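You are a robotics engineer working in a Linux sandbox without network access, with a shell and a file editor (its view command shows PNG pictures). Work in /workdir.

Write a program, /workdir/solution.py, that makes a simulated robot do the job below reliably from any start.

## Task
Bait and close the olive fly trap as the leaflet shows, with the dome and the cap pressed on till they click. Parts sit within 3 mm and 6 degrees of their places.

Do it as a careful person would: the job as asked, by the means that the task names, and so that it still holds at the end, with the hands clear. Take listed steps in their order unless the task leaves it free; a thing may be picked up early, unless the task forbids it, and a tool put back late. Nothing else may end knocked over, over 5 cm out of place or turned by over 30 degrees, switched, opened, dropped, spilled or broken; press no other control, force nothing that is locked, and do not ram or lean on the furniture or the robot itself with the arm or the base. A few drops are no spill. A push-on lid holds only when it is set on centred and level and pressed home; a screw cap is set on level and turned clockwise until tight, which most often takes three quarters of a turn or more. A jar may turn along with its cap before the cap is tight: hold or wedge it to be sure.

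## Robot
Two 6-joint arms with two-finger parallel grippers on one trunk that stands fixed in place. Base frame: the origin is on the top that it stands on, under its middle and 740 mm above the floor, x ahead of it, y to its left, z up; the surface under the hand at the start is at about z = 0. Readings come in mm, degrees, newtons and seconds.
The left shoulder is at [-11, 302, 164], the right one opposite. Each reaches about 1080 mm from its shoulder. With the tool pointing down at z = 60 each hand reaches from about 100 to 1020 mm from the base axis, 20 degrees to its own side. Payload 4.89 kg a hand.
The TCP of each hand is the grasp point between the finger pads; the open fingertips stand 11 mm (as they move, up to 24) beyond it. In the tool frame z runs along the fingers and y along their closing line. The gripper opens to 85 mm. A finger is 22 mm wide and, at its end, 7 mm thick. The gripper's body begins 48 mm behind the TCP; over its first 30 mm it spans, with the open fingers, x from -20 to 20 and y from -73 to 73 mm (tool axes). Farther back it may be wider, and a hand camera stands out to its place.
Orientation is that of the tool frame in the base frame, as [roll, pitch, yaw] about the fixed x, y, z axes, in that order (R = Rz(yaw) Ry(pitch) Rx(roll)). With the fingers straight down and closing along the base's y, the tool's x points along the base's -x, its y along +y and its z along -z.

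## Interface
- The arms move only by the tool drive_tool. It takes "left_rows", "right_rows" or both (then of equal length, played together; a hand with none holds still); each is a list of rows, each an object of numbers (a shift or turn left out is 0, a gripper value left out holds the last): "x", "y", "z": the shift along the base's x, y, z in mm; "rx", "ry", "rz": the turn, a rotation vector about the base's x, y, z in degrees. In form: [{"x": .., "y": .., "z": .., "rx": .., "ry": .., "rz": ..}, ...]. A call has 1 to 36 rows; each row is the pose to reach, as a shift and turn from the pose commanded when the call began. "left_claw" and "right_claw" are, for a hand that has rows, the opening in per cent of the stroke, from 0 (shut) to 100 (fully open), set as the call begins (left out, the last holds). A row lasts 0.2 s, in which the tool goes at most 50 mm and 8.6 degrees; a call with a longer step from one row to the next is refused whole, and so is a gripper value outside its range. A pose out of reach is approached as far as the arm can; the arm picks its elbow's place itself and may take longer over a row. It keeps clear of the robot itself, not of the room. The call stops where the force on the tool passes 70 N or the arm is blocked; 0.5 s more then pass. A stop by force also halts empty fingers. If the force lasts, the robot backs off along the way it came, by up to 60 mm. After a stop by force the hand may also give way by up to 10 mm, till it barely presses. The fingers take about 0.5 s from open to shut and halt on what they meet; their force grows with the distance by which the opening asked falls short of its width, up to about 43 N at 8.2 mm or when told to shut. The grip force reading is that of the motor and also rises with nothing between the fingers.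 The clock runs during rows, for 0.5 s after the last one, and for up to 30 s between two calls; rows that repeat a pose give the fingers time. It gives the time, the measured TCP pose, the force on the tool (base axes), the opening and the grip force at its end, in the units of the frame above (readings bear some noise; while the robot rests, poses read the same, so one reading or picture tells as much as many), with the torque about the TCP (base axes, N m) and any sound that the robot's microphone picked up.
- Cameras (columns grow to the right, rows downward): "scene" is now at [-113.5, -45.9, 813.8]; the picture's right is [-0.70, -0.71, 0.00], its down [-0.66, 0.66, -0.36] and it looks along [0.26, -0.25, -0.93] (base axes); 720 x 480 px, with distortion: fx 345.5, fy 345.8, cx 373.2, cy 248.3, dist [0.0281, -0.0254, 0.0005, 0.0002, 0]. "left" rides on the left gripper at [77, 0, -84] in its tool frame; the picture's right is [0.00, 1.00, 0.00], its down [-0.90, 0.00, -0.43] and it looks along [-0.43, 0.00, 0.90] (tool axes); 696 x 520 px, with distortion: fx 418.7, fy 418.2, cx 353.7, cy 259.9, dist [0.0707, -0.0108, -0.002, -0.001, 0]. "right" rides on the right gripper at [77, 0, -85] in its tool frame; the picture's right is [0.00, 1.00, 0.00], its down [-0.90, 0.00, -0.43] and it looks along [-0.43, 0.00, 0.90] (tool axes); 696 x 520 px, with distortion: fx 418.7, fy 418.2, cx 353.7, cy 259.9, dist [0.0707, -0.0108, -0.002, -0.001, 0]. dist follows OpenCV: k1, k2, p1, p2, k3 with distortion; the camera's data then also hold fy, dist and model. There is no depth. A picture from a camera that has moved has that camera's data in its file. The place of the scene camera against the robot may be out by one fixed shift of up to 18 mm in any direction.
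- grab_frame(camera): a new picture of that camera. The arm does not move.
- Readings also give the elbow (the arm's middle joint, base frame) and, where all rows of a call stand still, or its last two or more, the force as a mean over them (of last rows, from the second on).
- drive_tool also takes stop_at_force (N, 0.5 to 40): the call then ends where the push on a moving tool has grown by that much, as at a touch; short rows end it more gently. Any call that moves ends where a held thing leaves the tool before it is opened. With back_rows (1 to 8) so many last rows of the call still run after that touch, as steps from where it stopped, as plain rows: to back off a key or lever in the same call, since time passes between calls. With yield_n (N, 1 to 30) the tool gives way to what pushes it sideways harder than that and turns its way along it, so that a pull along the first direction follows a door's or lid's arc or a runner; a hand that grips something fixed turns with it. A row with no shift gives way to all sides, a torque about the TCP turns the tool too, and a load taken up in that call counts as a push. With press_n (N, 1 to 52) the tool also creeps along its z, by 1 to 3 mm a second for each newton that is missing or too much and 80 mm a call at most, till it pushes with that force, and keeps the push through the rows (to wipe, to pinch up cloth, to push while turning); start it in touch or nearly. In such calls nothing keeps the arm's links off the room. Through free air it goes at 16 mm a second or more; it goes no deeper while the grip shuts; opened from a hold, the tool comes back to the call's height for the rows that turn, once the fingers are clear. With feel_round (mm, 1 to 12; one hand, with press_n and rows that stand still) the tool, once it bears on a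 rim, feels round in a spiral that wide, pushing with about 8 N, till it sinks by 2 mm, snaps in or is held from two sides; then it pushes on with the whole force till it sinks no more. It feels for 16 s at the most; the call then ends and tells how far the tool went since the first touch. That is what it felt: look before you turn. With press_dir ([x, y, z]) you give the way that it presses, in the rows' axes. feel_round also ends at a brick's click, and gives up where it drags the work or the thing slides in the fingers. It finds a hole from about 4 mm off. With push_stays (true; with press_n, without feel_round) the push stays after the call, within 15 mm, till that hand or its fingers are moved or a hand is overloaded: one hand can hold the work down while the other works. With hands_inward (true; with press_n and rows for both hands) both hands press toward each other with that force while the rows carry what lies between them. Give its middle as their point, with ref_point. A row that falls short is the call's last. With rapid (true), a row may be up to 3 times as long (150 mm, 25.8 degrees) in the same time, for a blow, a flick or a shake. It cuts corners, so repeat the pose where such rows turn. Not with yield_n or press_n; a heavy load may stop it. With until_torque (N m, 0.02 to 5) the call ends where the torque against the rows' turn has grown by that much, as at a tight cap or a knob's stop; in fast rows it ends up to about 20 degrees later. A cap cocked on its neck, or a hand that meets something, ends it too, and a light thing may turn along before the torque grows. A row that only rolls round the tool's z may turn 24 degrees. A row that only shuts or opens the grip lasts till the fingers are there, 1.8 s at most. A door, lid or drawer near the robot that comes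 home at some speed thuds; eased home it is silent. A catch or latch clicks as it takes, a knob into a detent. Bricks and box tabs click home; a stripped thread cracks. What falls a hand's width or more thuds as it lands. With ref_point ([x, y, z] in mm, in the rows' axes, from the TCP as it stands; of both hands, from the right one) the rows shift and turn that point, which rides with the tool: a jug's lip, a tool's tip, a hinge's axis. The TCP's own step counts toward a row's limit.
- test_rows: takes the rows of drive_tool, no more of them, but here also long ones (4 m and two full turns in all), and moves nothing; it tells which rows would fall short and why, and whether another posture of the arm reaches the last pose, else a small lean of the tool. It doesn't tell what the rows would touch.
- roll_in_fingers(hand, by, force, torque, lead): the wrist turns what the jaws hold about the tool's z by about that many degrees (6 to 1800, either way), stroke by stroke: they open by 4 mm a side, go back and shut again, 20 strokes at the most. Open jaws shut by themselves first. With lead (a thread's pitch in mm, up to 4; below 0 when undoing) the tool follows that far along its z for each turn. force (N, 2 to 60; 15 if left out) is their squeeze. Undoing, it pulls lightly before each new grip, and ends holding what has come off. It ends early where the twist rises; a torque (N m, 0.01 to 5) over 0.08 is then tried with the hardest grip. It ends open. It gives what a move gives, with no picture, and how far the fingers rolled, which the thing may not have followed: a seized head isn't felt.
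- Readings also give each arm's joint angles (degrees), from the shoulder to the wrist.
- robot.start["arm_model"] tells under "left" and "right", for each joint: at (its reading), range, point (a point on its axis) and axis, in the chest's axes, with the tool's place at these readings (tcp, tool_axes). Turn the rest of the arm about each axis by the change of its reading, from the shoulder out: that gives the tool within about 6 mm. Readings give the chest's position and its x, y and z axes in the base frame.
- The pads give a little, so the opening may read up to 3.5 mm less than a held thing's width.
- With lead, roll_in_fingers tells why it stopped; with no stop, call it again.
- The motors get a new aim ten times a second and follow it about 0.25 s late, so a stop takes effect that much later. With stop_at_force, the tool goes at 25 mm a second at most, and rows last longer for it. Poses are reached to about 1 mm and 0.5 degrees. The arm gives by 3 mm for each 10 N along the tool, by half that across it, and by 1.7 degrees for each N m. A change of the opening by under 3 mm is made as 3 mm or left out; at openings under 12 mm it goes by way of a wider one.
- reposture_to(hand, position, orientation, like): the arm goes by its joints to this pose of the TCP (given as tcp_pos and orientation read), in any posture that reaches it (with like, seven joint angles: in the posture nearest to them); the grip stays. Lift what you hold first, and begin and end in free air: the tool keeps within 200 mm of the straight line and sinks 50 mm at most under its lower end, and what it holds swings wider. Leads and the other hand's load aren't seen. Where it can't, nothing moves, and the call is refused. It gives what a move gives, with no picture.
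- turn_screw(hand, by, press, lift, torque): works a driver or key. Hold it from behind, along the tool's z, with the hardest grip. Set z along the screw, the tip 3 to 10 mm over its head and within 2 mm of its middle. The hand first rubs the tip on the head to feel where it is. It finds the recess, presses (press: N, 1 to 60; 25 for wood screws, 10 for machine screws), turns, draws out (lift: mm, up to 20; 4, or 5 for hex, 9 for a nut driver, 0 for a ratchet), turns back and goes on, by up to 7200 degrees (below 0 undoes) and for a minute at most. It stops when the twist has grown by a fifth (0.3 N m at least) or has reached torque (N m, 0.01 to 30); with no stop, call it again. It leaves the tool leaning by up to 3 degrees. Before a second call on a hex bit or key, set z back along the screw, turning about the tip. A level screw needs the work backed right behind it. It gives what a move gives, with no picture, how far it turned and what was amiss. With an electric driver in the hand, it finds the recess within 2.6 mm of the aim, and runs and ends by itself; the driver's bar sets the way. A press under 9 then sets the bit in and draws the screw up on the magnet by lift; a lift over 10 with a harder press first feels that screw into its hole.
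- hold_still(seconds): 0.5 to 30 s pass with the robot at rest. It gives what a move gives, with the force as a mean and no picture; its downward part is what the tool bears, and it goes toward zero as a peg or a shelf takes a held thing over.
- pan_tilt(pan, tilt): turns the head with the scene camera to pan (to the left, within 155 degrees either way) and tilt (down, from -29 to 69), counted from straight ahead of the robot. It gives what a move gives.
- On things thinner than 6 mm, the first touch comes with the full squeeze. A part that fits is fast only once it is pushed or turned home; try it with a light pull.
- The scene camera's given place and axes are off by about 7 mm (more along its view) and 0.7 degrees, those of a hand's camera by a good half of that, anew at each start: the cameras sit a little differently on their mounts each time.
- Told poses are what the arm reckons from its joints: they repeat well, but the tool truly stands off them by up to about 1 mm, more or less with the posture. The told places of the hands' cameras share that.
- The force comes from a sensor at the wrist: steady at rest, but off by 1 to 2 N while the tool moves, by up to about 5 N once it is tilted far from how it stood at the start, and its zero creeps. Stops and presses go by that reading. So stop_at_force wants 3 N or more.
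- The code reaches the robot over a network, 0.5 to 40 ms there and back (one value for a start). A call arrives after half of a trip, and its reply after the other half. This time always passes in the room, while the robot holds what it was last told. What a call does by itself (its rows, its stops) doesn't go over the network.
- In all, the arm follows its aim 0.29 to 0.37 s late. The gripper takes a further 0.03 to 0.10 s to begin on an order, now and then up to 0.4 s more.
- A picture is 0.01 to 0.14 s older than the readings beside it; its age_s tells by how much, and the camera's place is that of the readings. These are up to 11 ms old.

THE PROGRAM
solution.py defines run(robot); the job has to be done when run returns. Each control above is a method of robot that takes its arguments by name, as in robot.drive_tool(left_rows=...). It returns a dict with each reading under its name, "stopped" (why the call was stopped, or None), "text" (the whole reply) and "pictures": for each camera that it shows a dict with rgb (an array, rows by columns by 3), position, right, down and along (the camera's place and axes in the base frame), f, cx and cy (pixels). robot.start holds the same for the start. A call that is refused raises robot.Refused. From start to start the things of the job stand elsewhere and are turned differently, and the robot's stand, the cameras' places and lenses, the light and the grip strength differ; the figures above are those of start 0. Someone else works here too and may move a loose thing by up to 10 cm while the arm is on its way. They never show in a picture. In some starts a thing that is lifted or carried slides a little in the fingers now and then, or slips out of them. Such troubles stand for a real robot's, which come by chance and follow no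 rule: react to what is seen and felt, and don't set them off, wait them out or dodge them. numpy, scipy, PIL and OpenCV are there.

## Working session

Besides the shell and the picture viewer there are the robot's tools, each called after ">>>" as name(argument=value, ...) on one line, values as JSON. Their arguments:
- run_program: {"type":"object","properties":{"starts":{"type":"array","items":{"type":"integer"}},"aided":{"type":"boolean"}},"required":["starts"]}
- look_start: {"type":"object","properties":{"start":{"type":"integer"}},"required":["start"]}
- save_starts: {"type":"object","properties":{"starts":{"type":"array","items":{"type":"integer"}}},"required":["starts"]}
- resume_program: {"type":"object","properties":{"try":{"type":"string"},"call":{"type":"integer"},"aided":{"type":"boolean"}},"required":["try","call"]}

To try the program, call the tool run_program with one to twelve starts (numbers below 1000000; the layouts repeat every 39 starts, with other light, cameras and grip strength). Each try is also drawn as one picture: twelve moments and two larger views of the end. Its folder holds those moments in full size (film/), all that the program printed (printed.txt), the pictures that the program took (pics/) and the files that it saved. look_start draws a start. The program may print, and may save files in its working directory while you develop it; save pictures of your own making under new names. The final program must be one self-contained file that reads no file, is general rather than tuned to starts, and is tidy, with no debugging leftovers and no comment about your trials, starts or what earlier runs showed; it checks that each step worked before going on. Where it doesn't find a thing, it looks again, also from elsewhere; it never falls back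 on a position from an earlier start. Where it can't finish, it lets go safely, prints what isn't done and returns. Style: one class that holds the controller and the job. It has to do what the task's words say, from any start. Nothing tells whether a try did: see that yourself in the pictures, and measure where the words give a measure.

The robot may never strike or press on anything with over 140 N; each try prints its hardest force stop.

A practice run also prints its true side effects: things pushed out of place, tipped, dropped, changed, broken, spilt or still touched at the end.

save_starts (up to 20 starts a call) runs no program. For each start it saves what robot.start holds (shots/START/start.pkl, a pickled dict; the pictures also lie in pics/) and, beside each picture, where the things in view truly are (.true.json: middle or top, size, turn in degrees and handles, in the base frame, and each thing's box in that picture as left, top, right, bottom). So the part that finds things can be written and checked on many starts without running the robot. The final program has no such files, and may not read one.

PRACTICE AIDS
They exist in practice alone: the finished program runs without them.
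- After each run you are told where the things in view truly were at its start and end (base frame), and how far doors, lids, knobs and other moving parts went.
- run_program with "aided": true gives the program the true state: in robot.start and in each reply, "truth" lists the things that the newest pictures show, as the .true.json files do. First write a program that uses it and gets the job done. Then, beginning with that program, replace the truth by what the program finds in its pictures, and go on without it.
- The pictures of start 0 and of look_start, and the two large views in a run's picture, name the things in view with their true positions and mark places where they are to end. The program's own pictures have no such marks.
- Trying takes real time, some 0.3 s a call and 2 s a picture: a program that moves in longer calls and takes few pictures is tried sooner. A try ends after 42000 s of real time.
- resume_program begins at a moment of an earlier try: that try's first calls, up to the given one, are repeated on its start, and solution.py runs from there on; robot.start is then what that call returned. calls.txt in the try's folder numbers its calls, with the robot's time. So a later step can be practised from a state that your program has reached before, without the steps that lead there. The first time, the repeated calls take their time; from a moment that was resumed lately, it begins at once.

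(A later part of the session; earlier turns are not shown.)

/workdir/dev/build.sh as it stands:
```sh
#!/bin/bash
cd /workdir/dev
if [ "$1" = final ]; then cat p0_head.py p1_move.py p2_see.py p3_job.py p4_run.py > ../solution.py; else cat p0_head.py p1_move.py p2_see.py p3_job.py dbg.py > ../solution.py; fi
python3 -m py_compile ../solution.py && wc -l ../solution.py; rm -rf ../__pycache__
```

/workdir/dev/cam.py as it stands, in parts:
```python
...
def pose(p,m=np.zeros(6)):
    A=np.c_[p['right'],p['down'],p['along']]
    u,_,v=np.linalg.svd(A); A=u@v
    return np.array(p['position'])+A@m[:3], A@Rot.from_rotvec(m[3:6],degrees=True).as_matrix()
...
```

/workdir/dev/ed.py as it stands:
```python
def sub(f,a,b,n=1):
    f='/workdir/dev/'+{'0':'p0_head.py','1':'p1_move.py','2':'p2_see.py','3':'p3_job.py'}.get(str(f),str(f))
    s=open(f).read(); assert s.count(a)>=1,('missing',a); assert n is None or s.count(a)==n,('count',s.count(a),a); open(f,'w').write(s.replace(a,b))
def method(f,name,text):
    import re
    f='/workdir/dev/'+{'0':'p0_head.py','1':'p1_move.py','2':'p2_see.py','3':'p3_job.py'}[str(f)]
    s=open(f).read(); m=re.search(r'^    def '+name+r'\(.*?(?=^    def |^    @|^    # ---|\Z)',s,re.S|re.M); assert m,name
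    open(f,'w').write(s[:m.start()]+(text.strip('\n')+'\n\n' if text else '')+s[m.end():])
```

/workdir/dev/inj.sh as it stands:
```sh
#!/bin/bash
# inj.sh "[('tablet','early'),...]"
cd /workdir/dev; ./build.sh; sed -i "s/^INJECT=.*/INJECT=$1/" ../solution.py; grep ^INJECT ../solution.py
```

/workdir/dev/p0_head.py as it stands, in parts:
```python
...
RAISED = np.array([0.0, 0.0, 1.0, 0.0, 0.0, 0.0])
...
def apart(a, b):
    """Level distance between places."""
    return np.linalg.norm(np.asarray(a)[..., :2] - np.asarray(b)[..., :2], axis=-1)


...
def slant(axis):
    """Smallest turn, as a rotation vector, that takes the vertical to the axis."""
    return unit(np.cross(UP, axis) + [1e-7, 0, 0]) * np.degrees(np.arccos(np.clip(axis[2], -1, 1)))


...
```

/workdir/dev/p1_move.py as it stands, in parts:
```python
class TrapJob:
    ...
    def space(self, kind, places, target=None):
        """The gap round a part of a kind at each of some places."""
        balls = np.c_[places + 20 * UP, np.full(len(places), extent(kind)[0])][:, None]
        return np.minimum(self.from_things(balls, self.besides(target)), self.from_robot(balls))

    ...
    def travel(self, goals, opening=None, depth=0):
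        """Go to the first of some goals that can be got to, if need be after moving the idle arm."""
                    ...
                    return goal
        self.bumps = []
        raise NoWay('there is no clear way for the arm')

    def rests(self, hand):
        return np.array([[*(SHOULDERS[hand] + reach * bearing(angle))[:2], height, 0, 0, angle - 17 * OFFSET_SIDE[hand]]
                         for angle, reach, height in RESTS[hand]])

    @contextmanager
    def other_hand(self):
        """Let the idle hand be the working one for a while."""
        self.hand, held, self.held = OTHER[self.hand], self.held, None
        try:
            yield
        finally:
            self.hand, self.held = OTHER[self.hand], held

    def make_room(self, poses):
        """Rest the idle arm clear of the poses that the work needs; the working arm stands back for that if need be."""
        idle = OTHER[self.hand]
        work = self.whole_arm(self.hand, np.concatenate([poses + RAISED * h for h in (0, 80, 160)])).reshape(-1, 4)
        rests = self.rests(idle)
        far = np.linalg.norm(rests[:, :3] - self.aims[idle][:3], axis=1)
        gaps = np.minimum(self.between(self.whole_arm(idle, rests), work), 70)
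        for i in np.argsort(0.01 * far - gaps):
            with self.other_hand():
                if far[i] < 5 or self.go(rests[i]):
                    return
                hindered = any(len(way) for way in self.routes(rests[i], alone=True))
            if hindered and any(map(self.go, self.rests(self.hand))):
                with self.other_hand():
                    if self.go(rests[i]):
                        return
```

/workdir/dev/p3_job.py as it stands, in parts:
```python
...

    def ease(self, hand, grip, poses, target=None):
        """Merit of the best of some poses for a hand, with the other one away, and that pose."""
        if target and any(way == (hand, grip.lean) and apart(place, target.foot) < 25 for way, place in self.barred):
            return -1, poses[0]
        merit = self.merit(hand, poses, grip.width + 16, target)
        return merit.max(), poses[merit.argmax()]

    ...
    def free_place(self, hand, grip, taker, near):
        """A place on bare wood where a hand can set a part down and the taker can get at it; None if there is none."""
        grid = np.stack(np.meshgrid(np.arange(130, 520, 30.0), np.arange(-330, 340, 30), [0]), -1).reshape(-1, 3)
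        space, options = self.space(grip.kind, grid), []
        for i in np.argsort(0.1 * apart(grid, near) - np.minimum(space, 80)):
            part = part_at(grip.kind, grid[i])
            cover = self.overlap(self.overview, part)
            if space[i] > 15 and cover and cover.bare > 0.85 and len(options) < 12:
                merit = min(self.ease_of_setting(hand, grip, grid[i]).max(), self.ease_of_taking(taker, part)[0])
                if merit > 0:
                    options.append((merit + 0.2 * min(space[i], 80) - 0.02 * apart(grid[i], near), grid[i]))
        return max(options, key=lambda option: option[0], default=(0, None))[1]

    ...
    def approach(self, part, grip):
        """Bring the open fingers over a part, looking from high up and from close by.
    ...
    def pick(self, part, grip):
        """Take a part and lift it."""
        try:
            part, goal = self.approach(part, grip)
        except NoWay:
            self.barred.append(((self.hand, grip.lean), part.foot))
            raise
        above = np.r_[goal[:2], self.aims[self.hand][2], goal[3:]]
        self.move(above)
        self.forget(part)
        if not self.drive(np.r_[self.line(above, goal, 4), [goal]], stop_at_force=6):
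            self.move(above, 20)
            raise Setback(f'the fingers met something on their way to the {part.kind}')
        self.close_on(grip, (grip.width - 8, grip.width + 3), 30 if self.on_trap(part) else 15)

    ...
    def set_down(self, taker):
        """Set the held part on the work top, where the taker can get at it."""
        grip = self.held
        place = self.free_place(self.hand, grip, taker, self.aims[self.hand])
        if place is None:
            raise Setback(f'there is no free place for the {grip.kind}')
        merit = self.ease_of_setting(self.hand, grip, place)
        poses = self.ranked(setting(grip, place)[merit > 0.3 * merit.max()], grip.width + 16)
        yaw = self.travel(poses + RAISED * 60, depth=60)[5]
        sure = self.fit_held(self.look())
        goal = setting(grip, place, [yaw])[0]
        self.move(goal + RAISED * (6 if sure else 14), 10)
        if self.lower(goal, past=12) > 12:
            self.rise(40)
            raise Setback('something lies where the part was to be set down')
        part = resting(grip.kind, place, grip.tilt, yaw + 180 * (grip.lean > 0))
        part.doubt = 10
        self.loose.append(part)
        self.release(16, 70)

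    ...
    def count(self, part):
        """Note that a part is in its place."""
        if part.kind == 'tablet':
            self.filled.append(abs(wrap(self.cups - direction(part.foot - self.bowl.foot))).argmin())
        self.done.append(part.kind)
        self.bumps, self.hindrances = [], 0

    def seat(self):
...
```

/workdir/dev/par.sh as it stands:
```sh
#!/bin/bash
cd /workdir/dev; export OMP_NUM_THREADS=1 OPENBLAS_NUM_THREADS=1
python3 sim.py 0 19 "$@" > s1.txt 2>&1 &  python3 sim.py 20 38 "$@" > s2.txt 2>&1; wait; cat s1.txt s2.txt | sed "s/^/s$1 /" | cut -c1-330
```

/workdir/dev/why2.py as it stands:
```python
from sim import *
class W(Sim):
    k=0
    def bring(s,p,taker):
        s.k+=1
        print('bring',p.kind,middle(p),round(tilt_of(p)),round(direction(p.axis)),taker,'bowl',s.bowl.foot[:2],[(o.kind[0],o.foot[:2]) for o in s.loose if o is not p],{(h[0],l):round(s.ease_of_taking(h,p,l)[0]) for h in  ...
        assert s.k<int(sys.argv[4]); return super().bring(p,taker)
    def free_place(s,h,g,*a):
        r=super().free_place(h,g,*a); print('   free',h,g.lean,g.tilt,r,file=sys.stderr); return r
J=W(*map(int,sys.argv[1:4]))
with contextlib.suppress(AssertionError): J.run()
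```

```bash
cd /workdir/dev; export OMP_NUM_THREADS=1 OPENBLAS_NUM_THREADS=1; timeout 200 python3 why2.py 20 10 1 5 2>&1 | cut -c1-420
```

```text
bring dome [ 325. -411.   48.] 0 0 left bowl [ 188. -253.] [('b', array([ 374., -128.])), ('l', array([ 233., -160.])), ('c', array([ 485., -300.]))] {('l', 35): 36, ('l', -35): 34, ('l', 45): 36, ('l', -45): 33, ('l', 55): 36, ('l', -55): 33, ('r', 35): 36, ('r', -35): 36, ('r', 45): 36, ('r', -45): 36, ('r', 55): 36, ('r', -55): 36, ('r', 90): 36} ['Lt']
   free left 15 0 [190. -30.   0.]
   free left 15 0 [ 340. -330.    0.]
bring basket [ 374. -128.   19.] 178 84 left bowl [ 188. -253.] [('l', array([ 233., -160.])), ('c', array([ 485., -300.])), ('d', array([ 340., -330.]))] {('r', -130): -11} ['Ld15>0']
   free right -165 180 [280. -60.   0.]
bring basket [ 374. -128.   19.] 178 84 left bowl [ 188. -253.] [('l', array([ 233., -160.])), ('c', array([ 485., -300.])), ('d', array([ 340., -330.]))] {('r', -130): -11} ['Ld15>0']
   free right -165 180 [280. -60.   0.]
   free right -165 180 [ 370. -150.    0.]
bring basket [ 370. -150.   19.] 178 75 left bowl [ 188. -253.] [('l', array([ 233., -160.])), ('c', array([ 485., -300.])), ('d', array([ 340., -330.]))] {('r', 130): -8, ('r', -130): -5} ['Rb-165>180']
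   free right -165 180 [280. -60.   0.]
   free right -165 180 [ 370. -150.    0.]
bring basket [ 370. -150.   19.] 178 75 left bowl [ 188. -253.] [('l', array([ 233., -160.])), ('c', array([ 485., -300.])), ('d', array([ 340., -330.]))] {('r', 130): -8, ('r', -130): -5} ['Rb-165>180']
```

```bash
cd /workdir/dev; export OMP_NUM_THREADS=1 OPENBLAS_NUM_THREADS=1; cat > e19.py <<'E'
from ed import *
sub(0,"[1e-7, 0, 0]","[1e-5, 0, 0]")
sub(3,'''    def ease(self, hand, grip, poses, target=None):
        """Merit of the best of some poses for a hand, with the other one away, and that pose."""
        if target and any(way == (hand, grip.lean) and apart(place, target.foot) < 25 for way, place in self.barred):
            return -1, poses[0]
''','''    @contextmanager
    def trying(self, grip, place):
        """Remember a place as barred to the working hand and a grip if there is no way to it."""
        try:
            yield
        except NoWay:
            self.barred.append((self.hand, grip.lean, place))
            raise

    def is_barred(self, hand, grip, place):
        return any((arm, lean) == (hand, grip.lean) and apart(spot, place) < 50 for arm, lean, spot in self.barred)

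    def ease(self, hand, grip, poses, target):
        """Merit of the best of some poses for a hand, with the other one away, and that pose."""
        if self.is_barred(hand, grip, target.foot):
            return -1, poses[0]
''')
sub(3,"""        try:
            part, goal = self.approach(part, grip)
        except NoWay:
            self.barred.append(((self.hand, grip.lean), part.foot))
            raise
""","""        with self.trying(grip, part.foot):
            part, goal = self.approach(part, grip)
""")
sub(3,"""        yaw = self.travel(poses + RAISED * 60, depth=60)[5]
""","""        with self.trying(grip, place):
            yaw = self.travel(poses + RAISED * 60, depth=60)[5]
""")
sub(3,"""            if space[i] > 15 and cover and cover.bare > 0.85 and len(options) < 12:
""","""            free = space[i] > 15 and cover and cover.bare > 0.85
            if free and len(options) < 12 and not self.is_barred(hand, grip, grid[i]):
""")
sub(3,"""        self.bumps, self.hindrances = [], 0
""","""        self.barred, self.bumps, self.hindrances = [], [], 0
""")
E
python3 e19.py; (timeout 100 python3 sim.py 20 20 10 1; timeout 100 python3 sim.py 27 27 10 1; timeout 100 python3 sim.py 10 10 12 1; timeout 100 python3 sim.py 17 17 6 1;  timeout 100 python3 sim.py 15 15 7 1) | cut -c1-250 & timeout 150 python3 sim.py 22 22 8 1 | cut -c1-300; wait
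```

```text
22 OK  [dome 135 [ 440. -178.]] Rt Rt Lt Ld90>0 Ld Lb Ll Lc-15>0 Lc rows 1009 m3  16s ['there is no clear way for the arm.']
20 OK  [basket 180 [ 374. -128.]] Lt Lt Lt Ld15>0 Lb-130>77 Lb55>0 Ld Lb Ll Lc rows 960 m5  4s []
27 OK  [basket 180 [ 49. -76.]] Lt Lt Lt Lb-130>77 Lc15>0 Lb-35>0 Ld Lb Ll Lc rows 936 m1  4s []
10 OK  [basket 180 [   3. -129.]] Rt Rt Lt Rd Rb130>77 Rb35>0 Rb Rl Rc rows 913 m4  3s []
17 OK  [basket 180 [361. 531.]] Rt Rt Rt Rd Lb-110>77 Lb-35>0 Lb Rl Rc rows 878 m4  4s []
15 OK  [basket 180 [  27. -139.]] Rt Rt Lt Ld Lb-110>77 Lb-35>0 Lb Ll Rc rows 951 m9  3s []
```

```bash
cd /workdir/dev; ./inj.sh "[(k,'early') for k in ('tablet','dome','basket','lure','cap')]"; (for s in 0 13 14 15 16 17 18; do ./par.sh $s 1 | grep "BAD\|SHOVE\|YAW\|m-[4-9]\|m-[1-9][0-9]"; done > simlog.txt 2>&1 &)
```

```text
1601 ../solution.py
INJECT=[(k,'early') for k in ('tablet','dome','basket','lure','cap')]
```

>>> run_program(starts=[303,308,314,319,323,327,331,336,341,345], aided=true)

```text
start 303: the program ran to its end; ended at 650 s after 496 calls; force stops 0; side effects: none; picture: runs/028_start303/film.png
truly, at the start (base frame, mm): fly trap bowl middle [356.0, -160.0, 22.0], turned -106.0 degrees; bait tablet middle [186.0, -37.0, 11.0], turned -163.0 degrees; bait tablet middle [235.0, 26.0, 11.0], turned -138.0 degrees; lure basket middle [225.0, -247.0, 19.0], turned -93.0 degrees; scent lure middle [85.0, -258.0, 22.0], turned -21.0 degrees; clear trap dome middle [281.0, -362.0, 48.0], turned -100.0 degrees; hanger cap middle [408.0, -453.0, 29.0], turned 108.0 degrees; taped carton of refills middle [630.0, -610.0, 55.0], turned -95.0 degrees; leaflet middle [632.0, -230.0, 133.0], turned -89.0 degrees; coil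 of garden wire middle [630.0, 200.0, 10.0], turned -90.0 degrees
truly, at the end (base frame, mm): fly trap bowl middle [358.0, -159.0, 22.0], turned -107.0 degrees; bait tablet middle [368.0, -203.0, 15.0], turned 58.0 degrees; bait tablet middle [315.0, -147.0, 15.0], turned 171.0 degrees; bait tablet middle [390.0, -129.0, 15.0], turned -140.0 degrees; lure basket middle [358.0, -159.0, 118.0], turned -166.0 degrees; scent lure middle [358.0, -160.0, 125.0], turned -103.0 degrees; clear trap dome middle [358.0, -159.0, 82.0], turned -73.0 degrees; hanger cap middle [358.0, -159.0, 147.0], turned 133.0 degrees; leaflet middle [632.0, -230.0, 133.0], turned -89.0 degrees
Setback: INJECTED tablet early.
Setback: the dome slipped out of the fingers.
Setback: the dome slipped out of the fingers.
Setback: the dome does not rest as it seemed to.
Setback: INJECTED basket early.
Setback: INJECTED lure early.
Setback: INJECTED cap early.
The trap is baited and closed.
calls 496 pics 95 real 982 fmax 28

start 308: the program ran to its end; ended at 546 s after 464 calls; force stops 0; side effects: none; picture: runs/028_start308/film.png
truly, at the start (base frame, mm): fly trap bowl middle [222.0, -215.0, 22.0], turned -151.0 degrees; bait tablet middle [280.0, -75.0, 11.0], turned 43.0 degrees; bait tablet middle [354.0, -62.0, 11.0], turned -135.0 degrees; bait tablet middle [239.0, 48.0, 11.0], turned 2.0 degrees; lure basket middle [134.0, -105.0, 19.0], turned 44.0 degrees; scent lure middle [152.0, 24.0, 22.0], turned 138.0 degrees; clear trap dome middle [507.0, -394.0, 48.0], turned -158.0 degrees; hanger cap middle [409.0, -223.0, 29.0], turned -145.0 degrees; leaflet middle [477.0, 28.0, 133.0], turned -42.0 degrees
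truly, at the end (base frame, mm): fly trap bowl middle [222.0, -217.0, 22.0], turned -151.0 degrees; bait tablet middle [200.0, -255.0, 15.0], turned 86.0 degrees; bait tablet middle [201.0, -179.0, 15.0], turned -137.0 degrees; lure basket middle [223.0, -217.0, 118.0], turned 106.0 degrees; clear trap dome middle [222.0, -217.0, 82.0], turned 165.0 degrees; hanger cap middle [222.0, -217.0, 147.0], turned -150.0 degrees
Setback: INJECTED tablet early.
Setback: the tablet does not rest as it seemed to.
Setback: INJECTED dome early.
Setback: INJECTED basket early.
Setback: INJECTED lure early.
Setback: INJECTED cap early.
The trap is baited and closed.
calls 464 pics 90 real 837 fmax 34

start 314: the program ran to its end; ended at 555 s after 475 calls; force stops 0; side effects: none; picture: runs/028_start314/film.png
truly, at the start (base frame, mm): fly trap bowl middle [436.0, -254.0, 22.0], turned -85.0 degrees; bait tablet middle [399.0, -79.0, 11.0], turned 108.0 degrees; bait tablet middle [304.0, 68.0, 11.0], turned 32.0 degrees; bait tablet middle [439.0, -130.0, 11.0], turned -176.0 degrees; lure basket middle [254.0, -67.0, 19.0], turned 109.0 degrees; scent lure middle [348.0, -41.0, 22.0], turned 30.0 degrees; clear trap dome middle [249.0, -240.0, 48.0], turned 118.0 degrees; taped carton of refills middle [630.0, -610.0, 55.0], turned -95.0 degrees; coil of garden wire middle [630.0, 200.0, 10.0], turned -90.0 degrees; leaflet middle [645.0, -202.0, 133.0], turned -90.0 degrees
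truly, at the end (base frame, mm): fly trap bowl middle [436.0, -254.0, 22.0], turned -86.0 degrees; bait tablet middle [461.0, -291.0, 15.0], turned 52.0 degrees; bait tablet middle [456.0, -214.0, 15.0], turned 142.0 degrees; bait tablet middle [391.0, -257.0, 15.0], turned 172.0 degrees; lure basket middle [435.0, -254.0, 118.0], turned 63.0 degrees; clear trap dome middle [436.0, -254.0, 82.0], turned 124.0 degrees; hanger cap middle [436.0, -254.0, 147.0], turned 155.0 degrees
Setback: INJECTED tablet early.
Setback: INJECTED dome early.
Setback: INJECTED basket early.
Setback: INJECTED lure early.
Setback: INJECTED cap early.
The trap is baited and closed.
calls 475 pics 91 real 856 fmax 21

start 319: the program ran to its end; ended at 578 s after 497 calls; force stops 0; side effects: none; picture: runs/028_start319/film.png
truly, at the start (base frame, mm): fly trap bowl middle [454.0, -215.0, 22.0], turned 78.0 degrees; bait tablet middle [301.0, -124.0, 11.0], turned -174.0 degrees; bait tablet middle [336.0, 158.0, 11.0], turned 15.0 degrees; bait tablet middle [203.0, -213.0, 11.0], turned 169.0 degrees; lure basket middle [269.0, -40.0, 19.0], turned -178.0 degrees; scent lure middle [246.0, -161.0, 22.0], turned 94.0 degrees; clear trap dome middle [219.0, -369.0, 48.0], turned 45.0 degrees; hanger cap middle [446.0, -402.0, 29.0], turned 90.0 degrees; taped carton of refills middle [630.0, -510.0, 55.0], turned -95.0 degrees; leaflet middle [657.0, -115.0, 133.0], turned -87.0 degrees
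truly, at the end (base frame, mm): fly trap bowl middle [430.0, -271.0, 22.0], turned 77.0 degrees; bait tablet middle [418.0, -229.0, 15.0], turned 91.0 degrees; bait tablet middle [473.0, -281.0, 15.0], turned 62.0 degrees; bait tablet middle [400.0, -303.0, 15.0], turned -159.0 degrees; lure basket middle [431.0, -270.0, 118.0], turned -108.0 degrees; scent lure middle [431.0, -270.0, 125.0], turned 174.0 degrees; clear trap dome middle [430.0, -271.0, 82.0], turned 49.0 degrees; hanger cap middle [430.0, -271.0, 147.0], turned 78.0 degrees; leaflet middle [657.0, -115.0, 133.0], turned -87.0 degrees
Setback: the views of the bowl do not agree.
Setback: INJECTED tablet early.
Setback: INJECTED dome early.
Setback: INJECTED basket early.
Setback: the basket does not rest as it seemed to.
Setback: INJECTED lure early.
Setback: INJECTED cap early.
The trap is baited and closed.
calls 497 pics 97 real 862 fmax 22

start 323: the program ran to its end; ended at 1465 s after 1244 calls; force stops 0; side effects: none; picture: runs/028_start323/film.png
truly, at the start (base frame, mm): fly trap bowl middle [270.0, -166.0, 22.0], turned -35.0 degrees; bait tablet middle [194.0, -91.0, 11.0], turned -137.0 degrees; bait tablet middle [174.0, -32.0, 11.0], turned 13.0 degrees; lure basket middle [100.0, -174.0, 19.0], turned -127.0 degrees; scent lure middle [451.0, -291.0, 22.0], turned -8.0 degrees; clear trap dome middle [328.0, -385.0, 48.0], turned 148.0 degrees; hanger cap middle [609.0, -292.0, 29.0], turned -135.0 degrees; leaflet middle [516.0, 39.0, 133.0], turned -40.0 degrees; taped carton of refills middle [806.0, -269.0, 55.0], turned -50.0 degrees
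truly, at the end (base frame, mm): fly trap bowl middle [270.0, -165.0, 22.0], turned -35.0 degrees; bait tablet middle [314.0, -170.0, 15.0], turned -127.0 degrees; bait tablet middle [244.0, -202.0, 15.0], turned -129.0 degrees; bait tablet middle [251.0, -126.0, 15.0], turned 174.0 degrees; lure basket middle [100.0, -174.0, 19.0], turned -127.0 degrees; scent lure middle [451.0, -291.0, 22.0], turned -8.0 degrees; clear trap dome middle [334.0, -231.0, 70.0], turned 149.0 degrees; hanger cap middle [609.0, -292.0, 29.0], turned -135.0 degrees
Setback: INJECTED tablet early.
Setback: the tablet is not in sight.
Setback: the tablet is not in sight.
Setback: the tablet is not in sight.
Setback: the tablet is not in sight.
Setback: the tablet is not in sight.
Setback: the tablet is not in sight.
Setback: the tablet is not in sight.
Setback: the tablet is not in sight.
Setback: the tablet is not in sight.
Setback: the tablet is not in sight.
Setback: the tablet is not in sight.
Setback: the tablet is not in sight.
Setback: the tablet is not in sight.
Setback: the fingers met something on their way to the tablet.
Setback: the tablet is not in sight.
Setback: the tablet is not in sight.
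Setback: the tablet is not in sight.
Setback: the tablet is not in sight.
Setback: the tablet is not in sight.
Setback: the tablet is not in sight.
Setback: the fingers met something on their way to the tablet.
Setback: the tablet is not in sight.
Setback: the tablet is not in sight.
Setback: INJECTED dome early.
Not done: dome, basket, lure, cap.
calls 1244 pics 422 real 1890 fmax 8

start 327: the program ran to its end; ended at 616 s after 492 calls; force stops 0; side effects: none; picture: runs/028_start327/film.png
truly, at the start (base frame, mm): fly trap bowl middle [489.0, -221.0, 22.0], turned 117.0 degrees; bait tablet middle [376.0, -92.0, 11.0], turned -83.0 degrees; bait tablet middle [149.0, -118.0, 11.0], turned 95.0 degrees; bait tablet middle [50.0, -196.0, 11.0], turned -47.0 degrees; lure basket middle [78.0, -94.0, 19.0], turned 99.0 degrees; scent lure middle [229.0, -12.0, 22.0], turned -129.0 degrees; clear trap dome middle [263.0, -274.0, 48.0], turned 127.0 degrees; hanger cap middle [569.0, -391.0, 29.0], turned 135.0 degrees; leaflet middle [514.0, 62.0, 133.0], turned -44.0 degrees; taped carton of refills middle [806.0, -269.0, 55.0], turned -50.0 degrees
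truly, at the end (base frame, mm): fly trap bowl middle [489.0, -221.0, 22.0], turned 117.0 degrees; bait tablet middle [451.0, -198.0, 15.0], turned 66.0 degrees; bait tablet middle [528.0, -202.0, 15.0], turned 105.0 degrees; bait tablet middle [486.0, -266.0, 15.0], turned -171.0 degrees; lure basket middle [489.0, -221.0, 118.0], turned -152.0 degrees; scent lure middle [489.0, -221.0, 125.0], turned -131.0 degrees; clear trap dome middle [489.0, -221.0, 82.0], turned 2.0 degrees; hanger cap middle [489.0, -221.0, 147.0], turned -121.0 degrees
Setback: INJECTED tablet early.
Setback: INJECTED dome early.
Setback: INJECTED basket early.
Setback: INJECTED lure early.
Setback: INJECTED cap early.
The trap is baited and closed.
calls 492 pics 90 real 897 fmax 35

start 331: the program ran to its end; ended at 580 s after 476 calls; force stops 0; side effects: none; picture: runs/028_start331/film.png
truly, at the start (base frame, mm): fly trap bowl middle [234.0, -225.0, 22.0], turned 117.0 degrees; bait tablet middle [397.0, -154.0, 11.0], turned -17.0 degrees; bait tablet middle [358.0, -327.0, 11.0], turned 18.0 degrees; lure basket middle [91.0, -95.0, 19.0], turned 98.0 degrees; scent lure middle [370.0, -104.0, 22.0], turned 118.0 degrees; clear trap dome middle [415.0, -519.0, 48.0], turned -149.0 degrees; hanger cap middle [539.0, -314.0, 29.0], turned -107.0 degrees; leaflet middle [502.0, 66.0, 133.0], turned -49.0 degrees
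truly, at the end (base frame, mm): fly trap bowl middle [234.0, -224.0, 22.0], turned 117.0 degrees; bait tablet middle [273.0, -205.0, 15.0], turned -65.0 degrees; bait tablet middle [197.0, -200.0, 15.0], turned -119.0 degrees; bait tablet middle [231.0, -268.0, 15.0], turned -93.0 degrees; lure basket middle [234.0, -224.0, 118.0], turned 45.0 degrees; clear trap dome middle [234.0, -224.0, 82.0], turned 164.0 degrees; hanger cap middle [234.0, -224.0, 147.0], turned -123.0 degrees
Setback: INJECTED tablet early.
Setback: there is no clear way for the arm.
Setback: INJECTED dome early.
Setback: INJECTED basket early.
Setback: INJECTED lure early.
Setback: INJECTED cap early.
The trap is baited and closed.
calls 476 pics 93 real 899 fmax 41

start 336: the program ran to its end; ended at 610 s after 503 calls; force stops 0; side effects: none; picture: runs/028_start336/film.png
truly, at the start (base frame, mm): fly trap bowl middle [239.0, -393.0, 22.0], turned -36.0 degrees; bait tablet middle [116.0, -176.0, 11.0], turned 45.0 degrees; bait tablet middle [372.0, -255.0, 11.0], turned -179.0 degrees; bait tablet middle [183.0, -247.0, 11.0], turned 63.0 degrees; lure basket middle [286.0, -38.0, 19.0], turned 154.0 degrees; scent lure middle [284.0, -284.0, 22.0], turned 102.0 degrees; clear trap dome middle [542.0, -474.0, 48.0], turned -106.0 degrees; hanger cap middle [241.0, -124.0, 29.0], turned 94.0 degrees; leaflet middle [484.0, 56.0, 133.0], turned -47.0 degrees
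truly, at the end (base frame, mm): fly trap bowl middle [238.0, -393.0, 22.0], turned -36.0 degrees; bait tablet middle [220.0, -354.0, 15.0], turned 174.0 degrees; bait tablet middle [211.0, -429.0, 15.0], turned -61.0 degrees; bait tablet middle [281.0, -399.0, 15.0], turned 67.0 degrees; lure basket middle [238.0, -393.0, 118.0], turned 145.0 degrees; clear trap dome middle [238.0, -393.0, 82.0], turned 122.0 degrees; hanger cap middle [238.0, -393.0, 147.0], turned 144.0 degrees
Setback: the tablet slipped out of the fingers.
Setback: INJECTED dome early.
Setback: no hand can get at the lure.
Setback: the dome does not rest as it seemed to.
Setback: INJECTED basket early.
Setback: INJECTED lure early.
Setback: INJECTED cap early.
The trap is baited and closed.
calls 503 pics 93 real 894 fmax 23

start 341: the program ran to its end; ended at 1619 s after 1165 calls; force stops 0; side effects: none; picture: runs/028_start341/film.png
truly, at the start (base frame, mm): fly trap bowl middle [260.0, -180.0, 22.0], turned 138.0 degrees; bait tablet middle [408.0, -272.0, 11.0], turned 139.0 degrees; bait tablet middle [279.0, 4.0, 11.0], turned 14.0 degrees; bait tablet middle [156.0, -140.0, 11.0], turned 43.0 degrees; lure basket middle [412.0, -156.0, 19.0], turned -39.0 degrees; scent lure middle [372.0, -118.0, 22.0], turned -28.0 degrees; clear trap dome middle [354.0, -393.0, 48.0], turned -134.0 degrees; hanger cap middle [605.0, -454.0, 29.0], turned 57.0 degrees; leaflet middle [492.0, 7.0, 133.0], turned -44.0 degrees; taped carton of refills middle [806.0, -269.0, 55.0], turned -50.0 degrees
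truly, at the end (base frame, mm): fly trap bowl middle [260.0, -179.0, 22.0], turned 138.0 degrees; bait tablet middle [290.0, -146.0, 15.0], turned 128.0 degrees; bait tablet middle [217.0, -171.0, 15.0], turned 1.0 degrees; bait tablet middle [274.0, -221.0, 15.0], turned 74.0 degrees; lure basket middle [412.0, -156.0, 19.0], turned -39.0 degrees; scent lure middle [372.0, -118.0, 22.0], turned -28.0 degrees; clear trap dome middle [282.0, -216.0, 74.0], turned -148.0 degrees; hanger cap middle [605.0, -454.0, 29.0], turned 57.0 degrees
Setback: INJECTED tablet early.
Setback: there is no clear way for the arm.
Setback: INJECTED dome early.
Setback: the dome slipped out of the fingers.
Setback: the dome is not in sight.
Setback: the dome is not in sight.
Setback: the dome is not in sight.
Setback: the dome is not in sight.
Setback: the dome is not in sight.
Setback: the dome is not in sight.
Setback: the dome is not in sight.
Setback: the dome is not in sight.
Setback: the dome is not in sight.
Setback: the dome is not in sight.
Setback: the dome is not in sight.
Setback: the dome is not in sight.
Setback: the dome is not in sight.
Setback: the dome is not in sight.
Setback: the dome is not in sight.
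Setback: the dome is not in sight.
Setback: the dome is not in sight.
Setback: the dome is not in sight.
Setback: the dome is not in sight.
Setback: the dome is not in sight.
Setback: the dome is not in sight.
Not done: dome, basket, lure, cap.
calls 1165 pics 413 real 2214 fmax 6

start 345: the program ran to its end; ended at 404 s after 373 calls; force stops 0; side effects: none; picture: runs/028_start345/film.png
truly, at the start (base frame, mm): fly trap bowl middle [262.0, -235.0, 22.0], turned -39.0 degrees; bait tablet middle [347.0, -47.0, 11.0], turned 172.0 degrees; bait tablet middle [143.0, -196.0, 11.0], turned -150.0 degrees; bait tablet middle [22.0, -210.0, 11.0], turned -83.0 degrees; lure basket middle [189.0, -104.0, 19.0], turned 93.0 degrees; scent lure middle [348.0, -354.0, 22.0], turned -34.0 degrees; clear trap dome middle [317.0, -491.0, 48.0], turned -17.0 degrees; hanger cap middle [443.0, -207.0, 29.0], turned -22.0 degrees; leaflet middle [512.0, 16.0, 133.0], turned -36.0 degrees
truly, at the end (base frame, mm): fly trap bowl middle [262.0, -234.0, 22.0], turned -39.0 degrees; bait tablet middle [247.0, -193.0, 15.0], turned 139.0 degrees; bait tablet middle [306.0, -242.0, 15.0], turned -159.0 degrees; bait tablet middle [234.0, -268.0, 15.0], turned 103.0 degrees; lure basket middle [189.0, -104.0, 19.0], turned 93.0 degrees; scent lure middle [321.0, -327.0, 22.0], turned -59.0 degrees; clear trap dome middle [305.0, -318.0, 70.0], turned -11.0 degrees; hanger cap middle [443.0, -207.0, 29.0], turned -22.0 degrees
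Setback: INJECTED tablet early.
Setback: INJECTED dome early.
Setback: no hand can get at the dome.
Setback: no hand can get at the dome.
Setback: no hand can get at the dome.
Setback: no hand can get at the dome.
Setback: no hand can get at the dome.
Setback: no hand can get at the dome.
Setback: no hand can get at the dome.
Setback: no hand can get at the dome.
Setback: no hand can get at the dome.
Setback: no hand can get at the dome.
Setback: no hand can get at the dome.
Setback: no hand can get at the dome.
Setback: no hand can get at the dome.
Setback: no hand can get at the dome.
Setback: no hand can get at the dome.
Setback: no hand can get at the dome.
Setback: no hand can get at the dome.
Setback: no hand can get at the dome.
Setback: no hand can get at the dome.
Setback: no hand can get at the dome.
Setback: no hand can get at the dome.
Setback: no hand can get at the dome.
Setback: no hand can get at the dome.
Not done: dome, basket, lure, cap.
calls 373 pics 114 real 663 fmax 8
```

```bash
cd /workdir/dev; cat simlog.txt | cut -c1-200; for r in 323; do grep -n "INJECTED DROP" -A24 ../runs/028_start$r/dbg.txt | grep -v "   fit" | head -24 | cut -c1-230; done; echo; grep -n "CLEAR_BOWL" -A14 ../runs/028_start323/dbg.txt | grep -B3 -A10 "LOWER\|!! clear" | head -60 | cut -c1-200;  echo; grep -n "slipped" -A40 ../runs/028_start341/dbg.txt | grep -v "   fit" | head -16 | cut -c1-230; echo; grep -n "INJECTED DROP dome" -A16 ../runs/028_start345/dbg.txt | cut -c1-230
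```

```text
s13 13 BAD [basket 180 [263.  28.]] SHOVEbowl Lt Lt Lt Lb130>77 Rc0>0 Ld Lb55>0 Lb SHOVEbowl SHOVEbowl SHOVEbowl SHOVEbowl rows 1165 m2  23s ['there is no clear way for the arm.', 'no hand reaches the
s14 13 OK  [basket 180 [268. -21.]] Rt Lt SHOVEbowl SHOVEbowl Lt Lb-130>77 Rc0>0 Rb-35>0 Ld Lb Ll Lc rows 1309 m4  9s ['no hand reaches the place of the tablet.']
s14 24 OK  [basket 180 [286. -38.]] Rt Lt SHOVEbowl Lt Rd0>0 Rb130>77 Ld Lb35>0 Lb Ll Lc rows 1125 m6  8s ['no hand reaches the place of the tablet.']
s15 30 BAD [lure 90 [ 104. -246.]] Rt Rt rows 319 m14  60s ['there is no clear way for the arm.', 'Traceback (most recent call last):', '  File "sol", line 1239, in approach', '  File "sol", line 503,
s17 38 BAD [tablet 90 [ 171. -351.]] Lt Lt SHOVEtablet SHOVEtablet SHOVEtablet SHOVEtablet SHOVEtablet rows 555 m0  3s ['there is no clear way for the arm.', 'no hand can get at the tablet.', 'Traceba
s18 24 OK  [tablet 90 [ 194. -244.]] Rt SHOVEbowl Lt Lt55>0 Lt Rd0>0 Ld Lb Ll Lc rows 1151 m9  20s ['there is no clear way for the arm.']
55:INJECTED DROP tablet early 4 7
56- !! seat INJECTED tablet early
57- !! advance INJECTED tablet early
58-STAND_BACK right #40
59-  #42 t49.4 r n9 [254.7, -128.5, 299.8] [-179.8, -0.1, -74.6] F [-0.6, -1.0, 0.0] o 40.0 0.0  
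60-LOOK 11 right #43 bowl[270,-166,22] tablet[194,-91,11] tablet[138,-295,11] tablet[215,-79,11] basket[100,-174,19] lure[451,-291,22] dome[328,-385,48] cap[609,-292,29]
61-   stock bowl(272,-166)~1 tablet(195,-91)~7 basket(100,-172)~18 lure(455,-293)~24 dome(319,-382)~31 tablet(139,-291)~33 cap(599,-288)~38
62-LOOK 12 scene #45 bowl[270,-166,22] tablet[194,-91,11] tablet[138,-295,11] tablet[215,-79,11] basket[100,-174,19] lure[451,-291,22] dome[328,-385,48] cap[609,-292,29]
63-   stock bowl(272,-166)~1 tablet(195,-91)~8 basket(100,-172)~19 lure(455,-293)~25 tablet(139,-291)~30 dome(327,-380)~31 cap(599,-288)~39
64-ADVANCE right tablet #45
65-SEARCH right tablet #45
66-SEARCH_TRAP right tablet #45
67-  #47 t54.0 r n9 [272.3, -165.9, 126.0] [179.8, -0.1, -75.1] F [-0.1, -0.5, 0.5] o 40.0 0.1  
68-LOOK 13 right #48 bowl[270,-166,22] tablet[194,-91,11] tablet[138,-295,11] tablet[215,-79,11] basket[100,-174,19] lure[451,-291,22] dome[328,-385,48] cap[609,-292,29]
76-CLEAR_BOWL right  #48
77-SURVEY right  #48
78-MAKE_ROOM left  #48
79-  #50 t59.1 r n19 [504.2, -300.8, 450.0] [-179.9, 0.2, 178.1] F [0.5, -0.7, -0.5] o 40.0 0.1  
--
1696:INJECTED DROP dome early 6 13
1697- !! seat INJECTED dome early
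1698- !! advance INJECTED dome early
1699-STAND_BACK left #1237
1700-  #1239 t1459.4 l n8 [352.6, -154.3, 300.2] [-179.9, -0.1, 59.7] F [1.3, -0.8, -0.1] o 64.7 0.1  


394: !! seat the dome slipped out of the fingers
395: !! advance the dome slipped out of the fingers
396-STAND_BACK left #233
397-  #235 t277.6 l n8 [260.1, -180.2, 299.7] [-180.0, -0.2, -30.0] F [-1.1, -0.7, -0.1] o 31.7 0.1  
398-LOOK 54 left #236 bowl[260,-179,22] tablet[290,-146,15] tablet[217,-171,15] tablet[274,-221,15] basket[412,-156,19] lure[372,-118,22] dome[282,-216,74] cap[605,-454,29]
399-   stock bowl(260,-181)~1 lure(372,-119)~12 basket(411,-154)~15 cap(604,-445)~54
400-LOOK 55 scene #238 bowl[260,-179,22] tablet[290,-146,15] tablet[217,-171,15] tablet[274,-221,15] basket[412,-156,19] lure[372,-118,22] dome[282,-216,74] cap[605,-454,29]
401-   stock bowl(260,-181)~1 lure(372,-119)~13 basket(411,-154)~16 cap(604,-445)~55
402-ADVANCE left dome #238
403-SEARCH left dome #238
404-SEARCH_TRAP left dome #238
405-  #240 t282.0 l n6 [260.2, -180.7, 228.9] [-179.9, -0.1, -30.0] F [-0.4, -0.5, 0.7] o 31.7 0.1  
406-LOOK 56 left #241 bowl[260,-179,22] tablet[290,-146,15] tablet[217,-171,15] tablet[274,-221,15] basket[412,-156,19] lure[372,-118,22] dome[282,-216,74] cap[605,-454,29]

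319:INJECTED DROP dome early 6 13
320- !! seat INJECTED dome early
321- !! advance INJECTED dome early
322-STAND_BACK right #205
323-  #207 t259.6 r n7 [316.9, -229.7, 300.2] [179.9, 0.1, 60.1] F [-0.1, -0.4, -0.4] o 64.1 0.1  
324-LOOK 43 right #208 bowl[262,-234,22] tablet[247,-193,15] tablet[306,-242,15] tablet[234,-268,15] basket[189,-104,19] lure[321,-327,22] dome[305,-318,70] cap[443,-207,29]
325-   stock bowl(263,-235)~1 dome(319,-288)~13 cap(444,-206)~14 basket(188,-105)~17 lure(349,-353)~33
326-LOOK 44 scene #210 bowl[262,-234,22] tablet[247,-193,15] tablet[306,-242,15] tablet[234,-268,15] basket[189,-104,19] lure[321,-327,22] dome[305,-318,70] cap[443,-207,29]
327-   stock bowl(263,-235)~1 dome(319,-288)~14 cap(444,-206)~15 basket(188,-105)~18 lure(349,-353)~34
328-ADVANCE right dome #210
329-LOOK 45 scene #212 bowl[262,-234,22] tablet[247,-193,15] tablet[306,-242,15] tablet[234,-268,15] basket[189,-104,19] lure[321,-327,22] dome[305,-318,70] cap[443,-207,29]
330-   stock bowl(263,-235)~1 dome(319,-288)~15 cap(444,-206)~16 basket(188,-105)~19 lure(349,-353)~35
331-BRING right dome left #212
332-SHOVE right dome #212
333- !! shove no hand can get at the dome
334- !! bring no hand can get at the dome
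335- !! advance no hand can get at the dome
```

```bash
cd /workdir/dev; python3 off.py 2 0.9 028_start323:11 028_start341:56 028_start345:43 028_start341:55; sed -n 406,480p ../runs/028_start341/dbg.txt | grep "fit dome" | sort -t p -k2 | awk '{print}' | tail -5 | cut -c1-150
```

```text
   fit dome [ 275.7 -202.    36.1] d [-0.4  0.6 -3.7] tilt [4.6 3.4] sup 0.40 n129
   fit dome [ 274.5 -202.6   44.9] d [-4.   0.3 -2.9] tilt [ 4.5 -0.3] sup 0.42 n133
   fit dome [ 276.5 -202.8   41.6] d [-2.8  1.4 -3.9] tilt [ 1.  -9.3] sup 0.42 n136
   fit dome [ 274.6 -204.1   34.3] d [-0.9  0.   0.3] tilt [-0.2  2.7] sup 0.44 n139
   fit dome [ 276.2 -202.2   43.1] d [-3.   0.5 -2.4] tilt [ 4.7 -7.9] sup 0.45 n138
```

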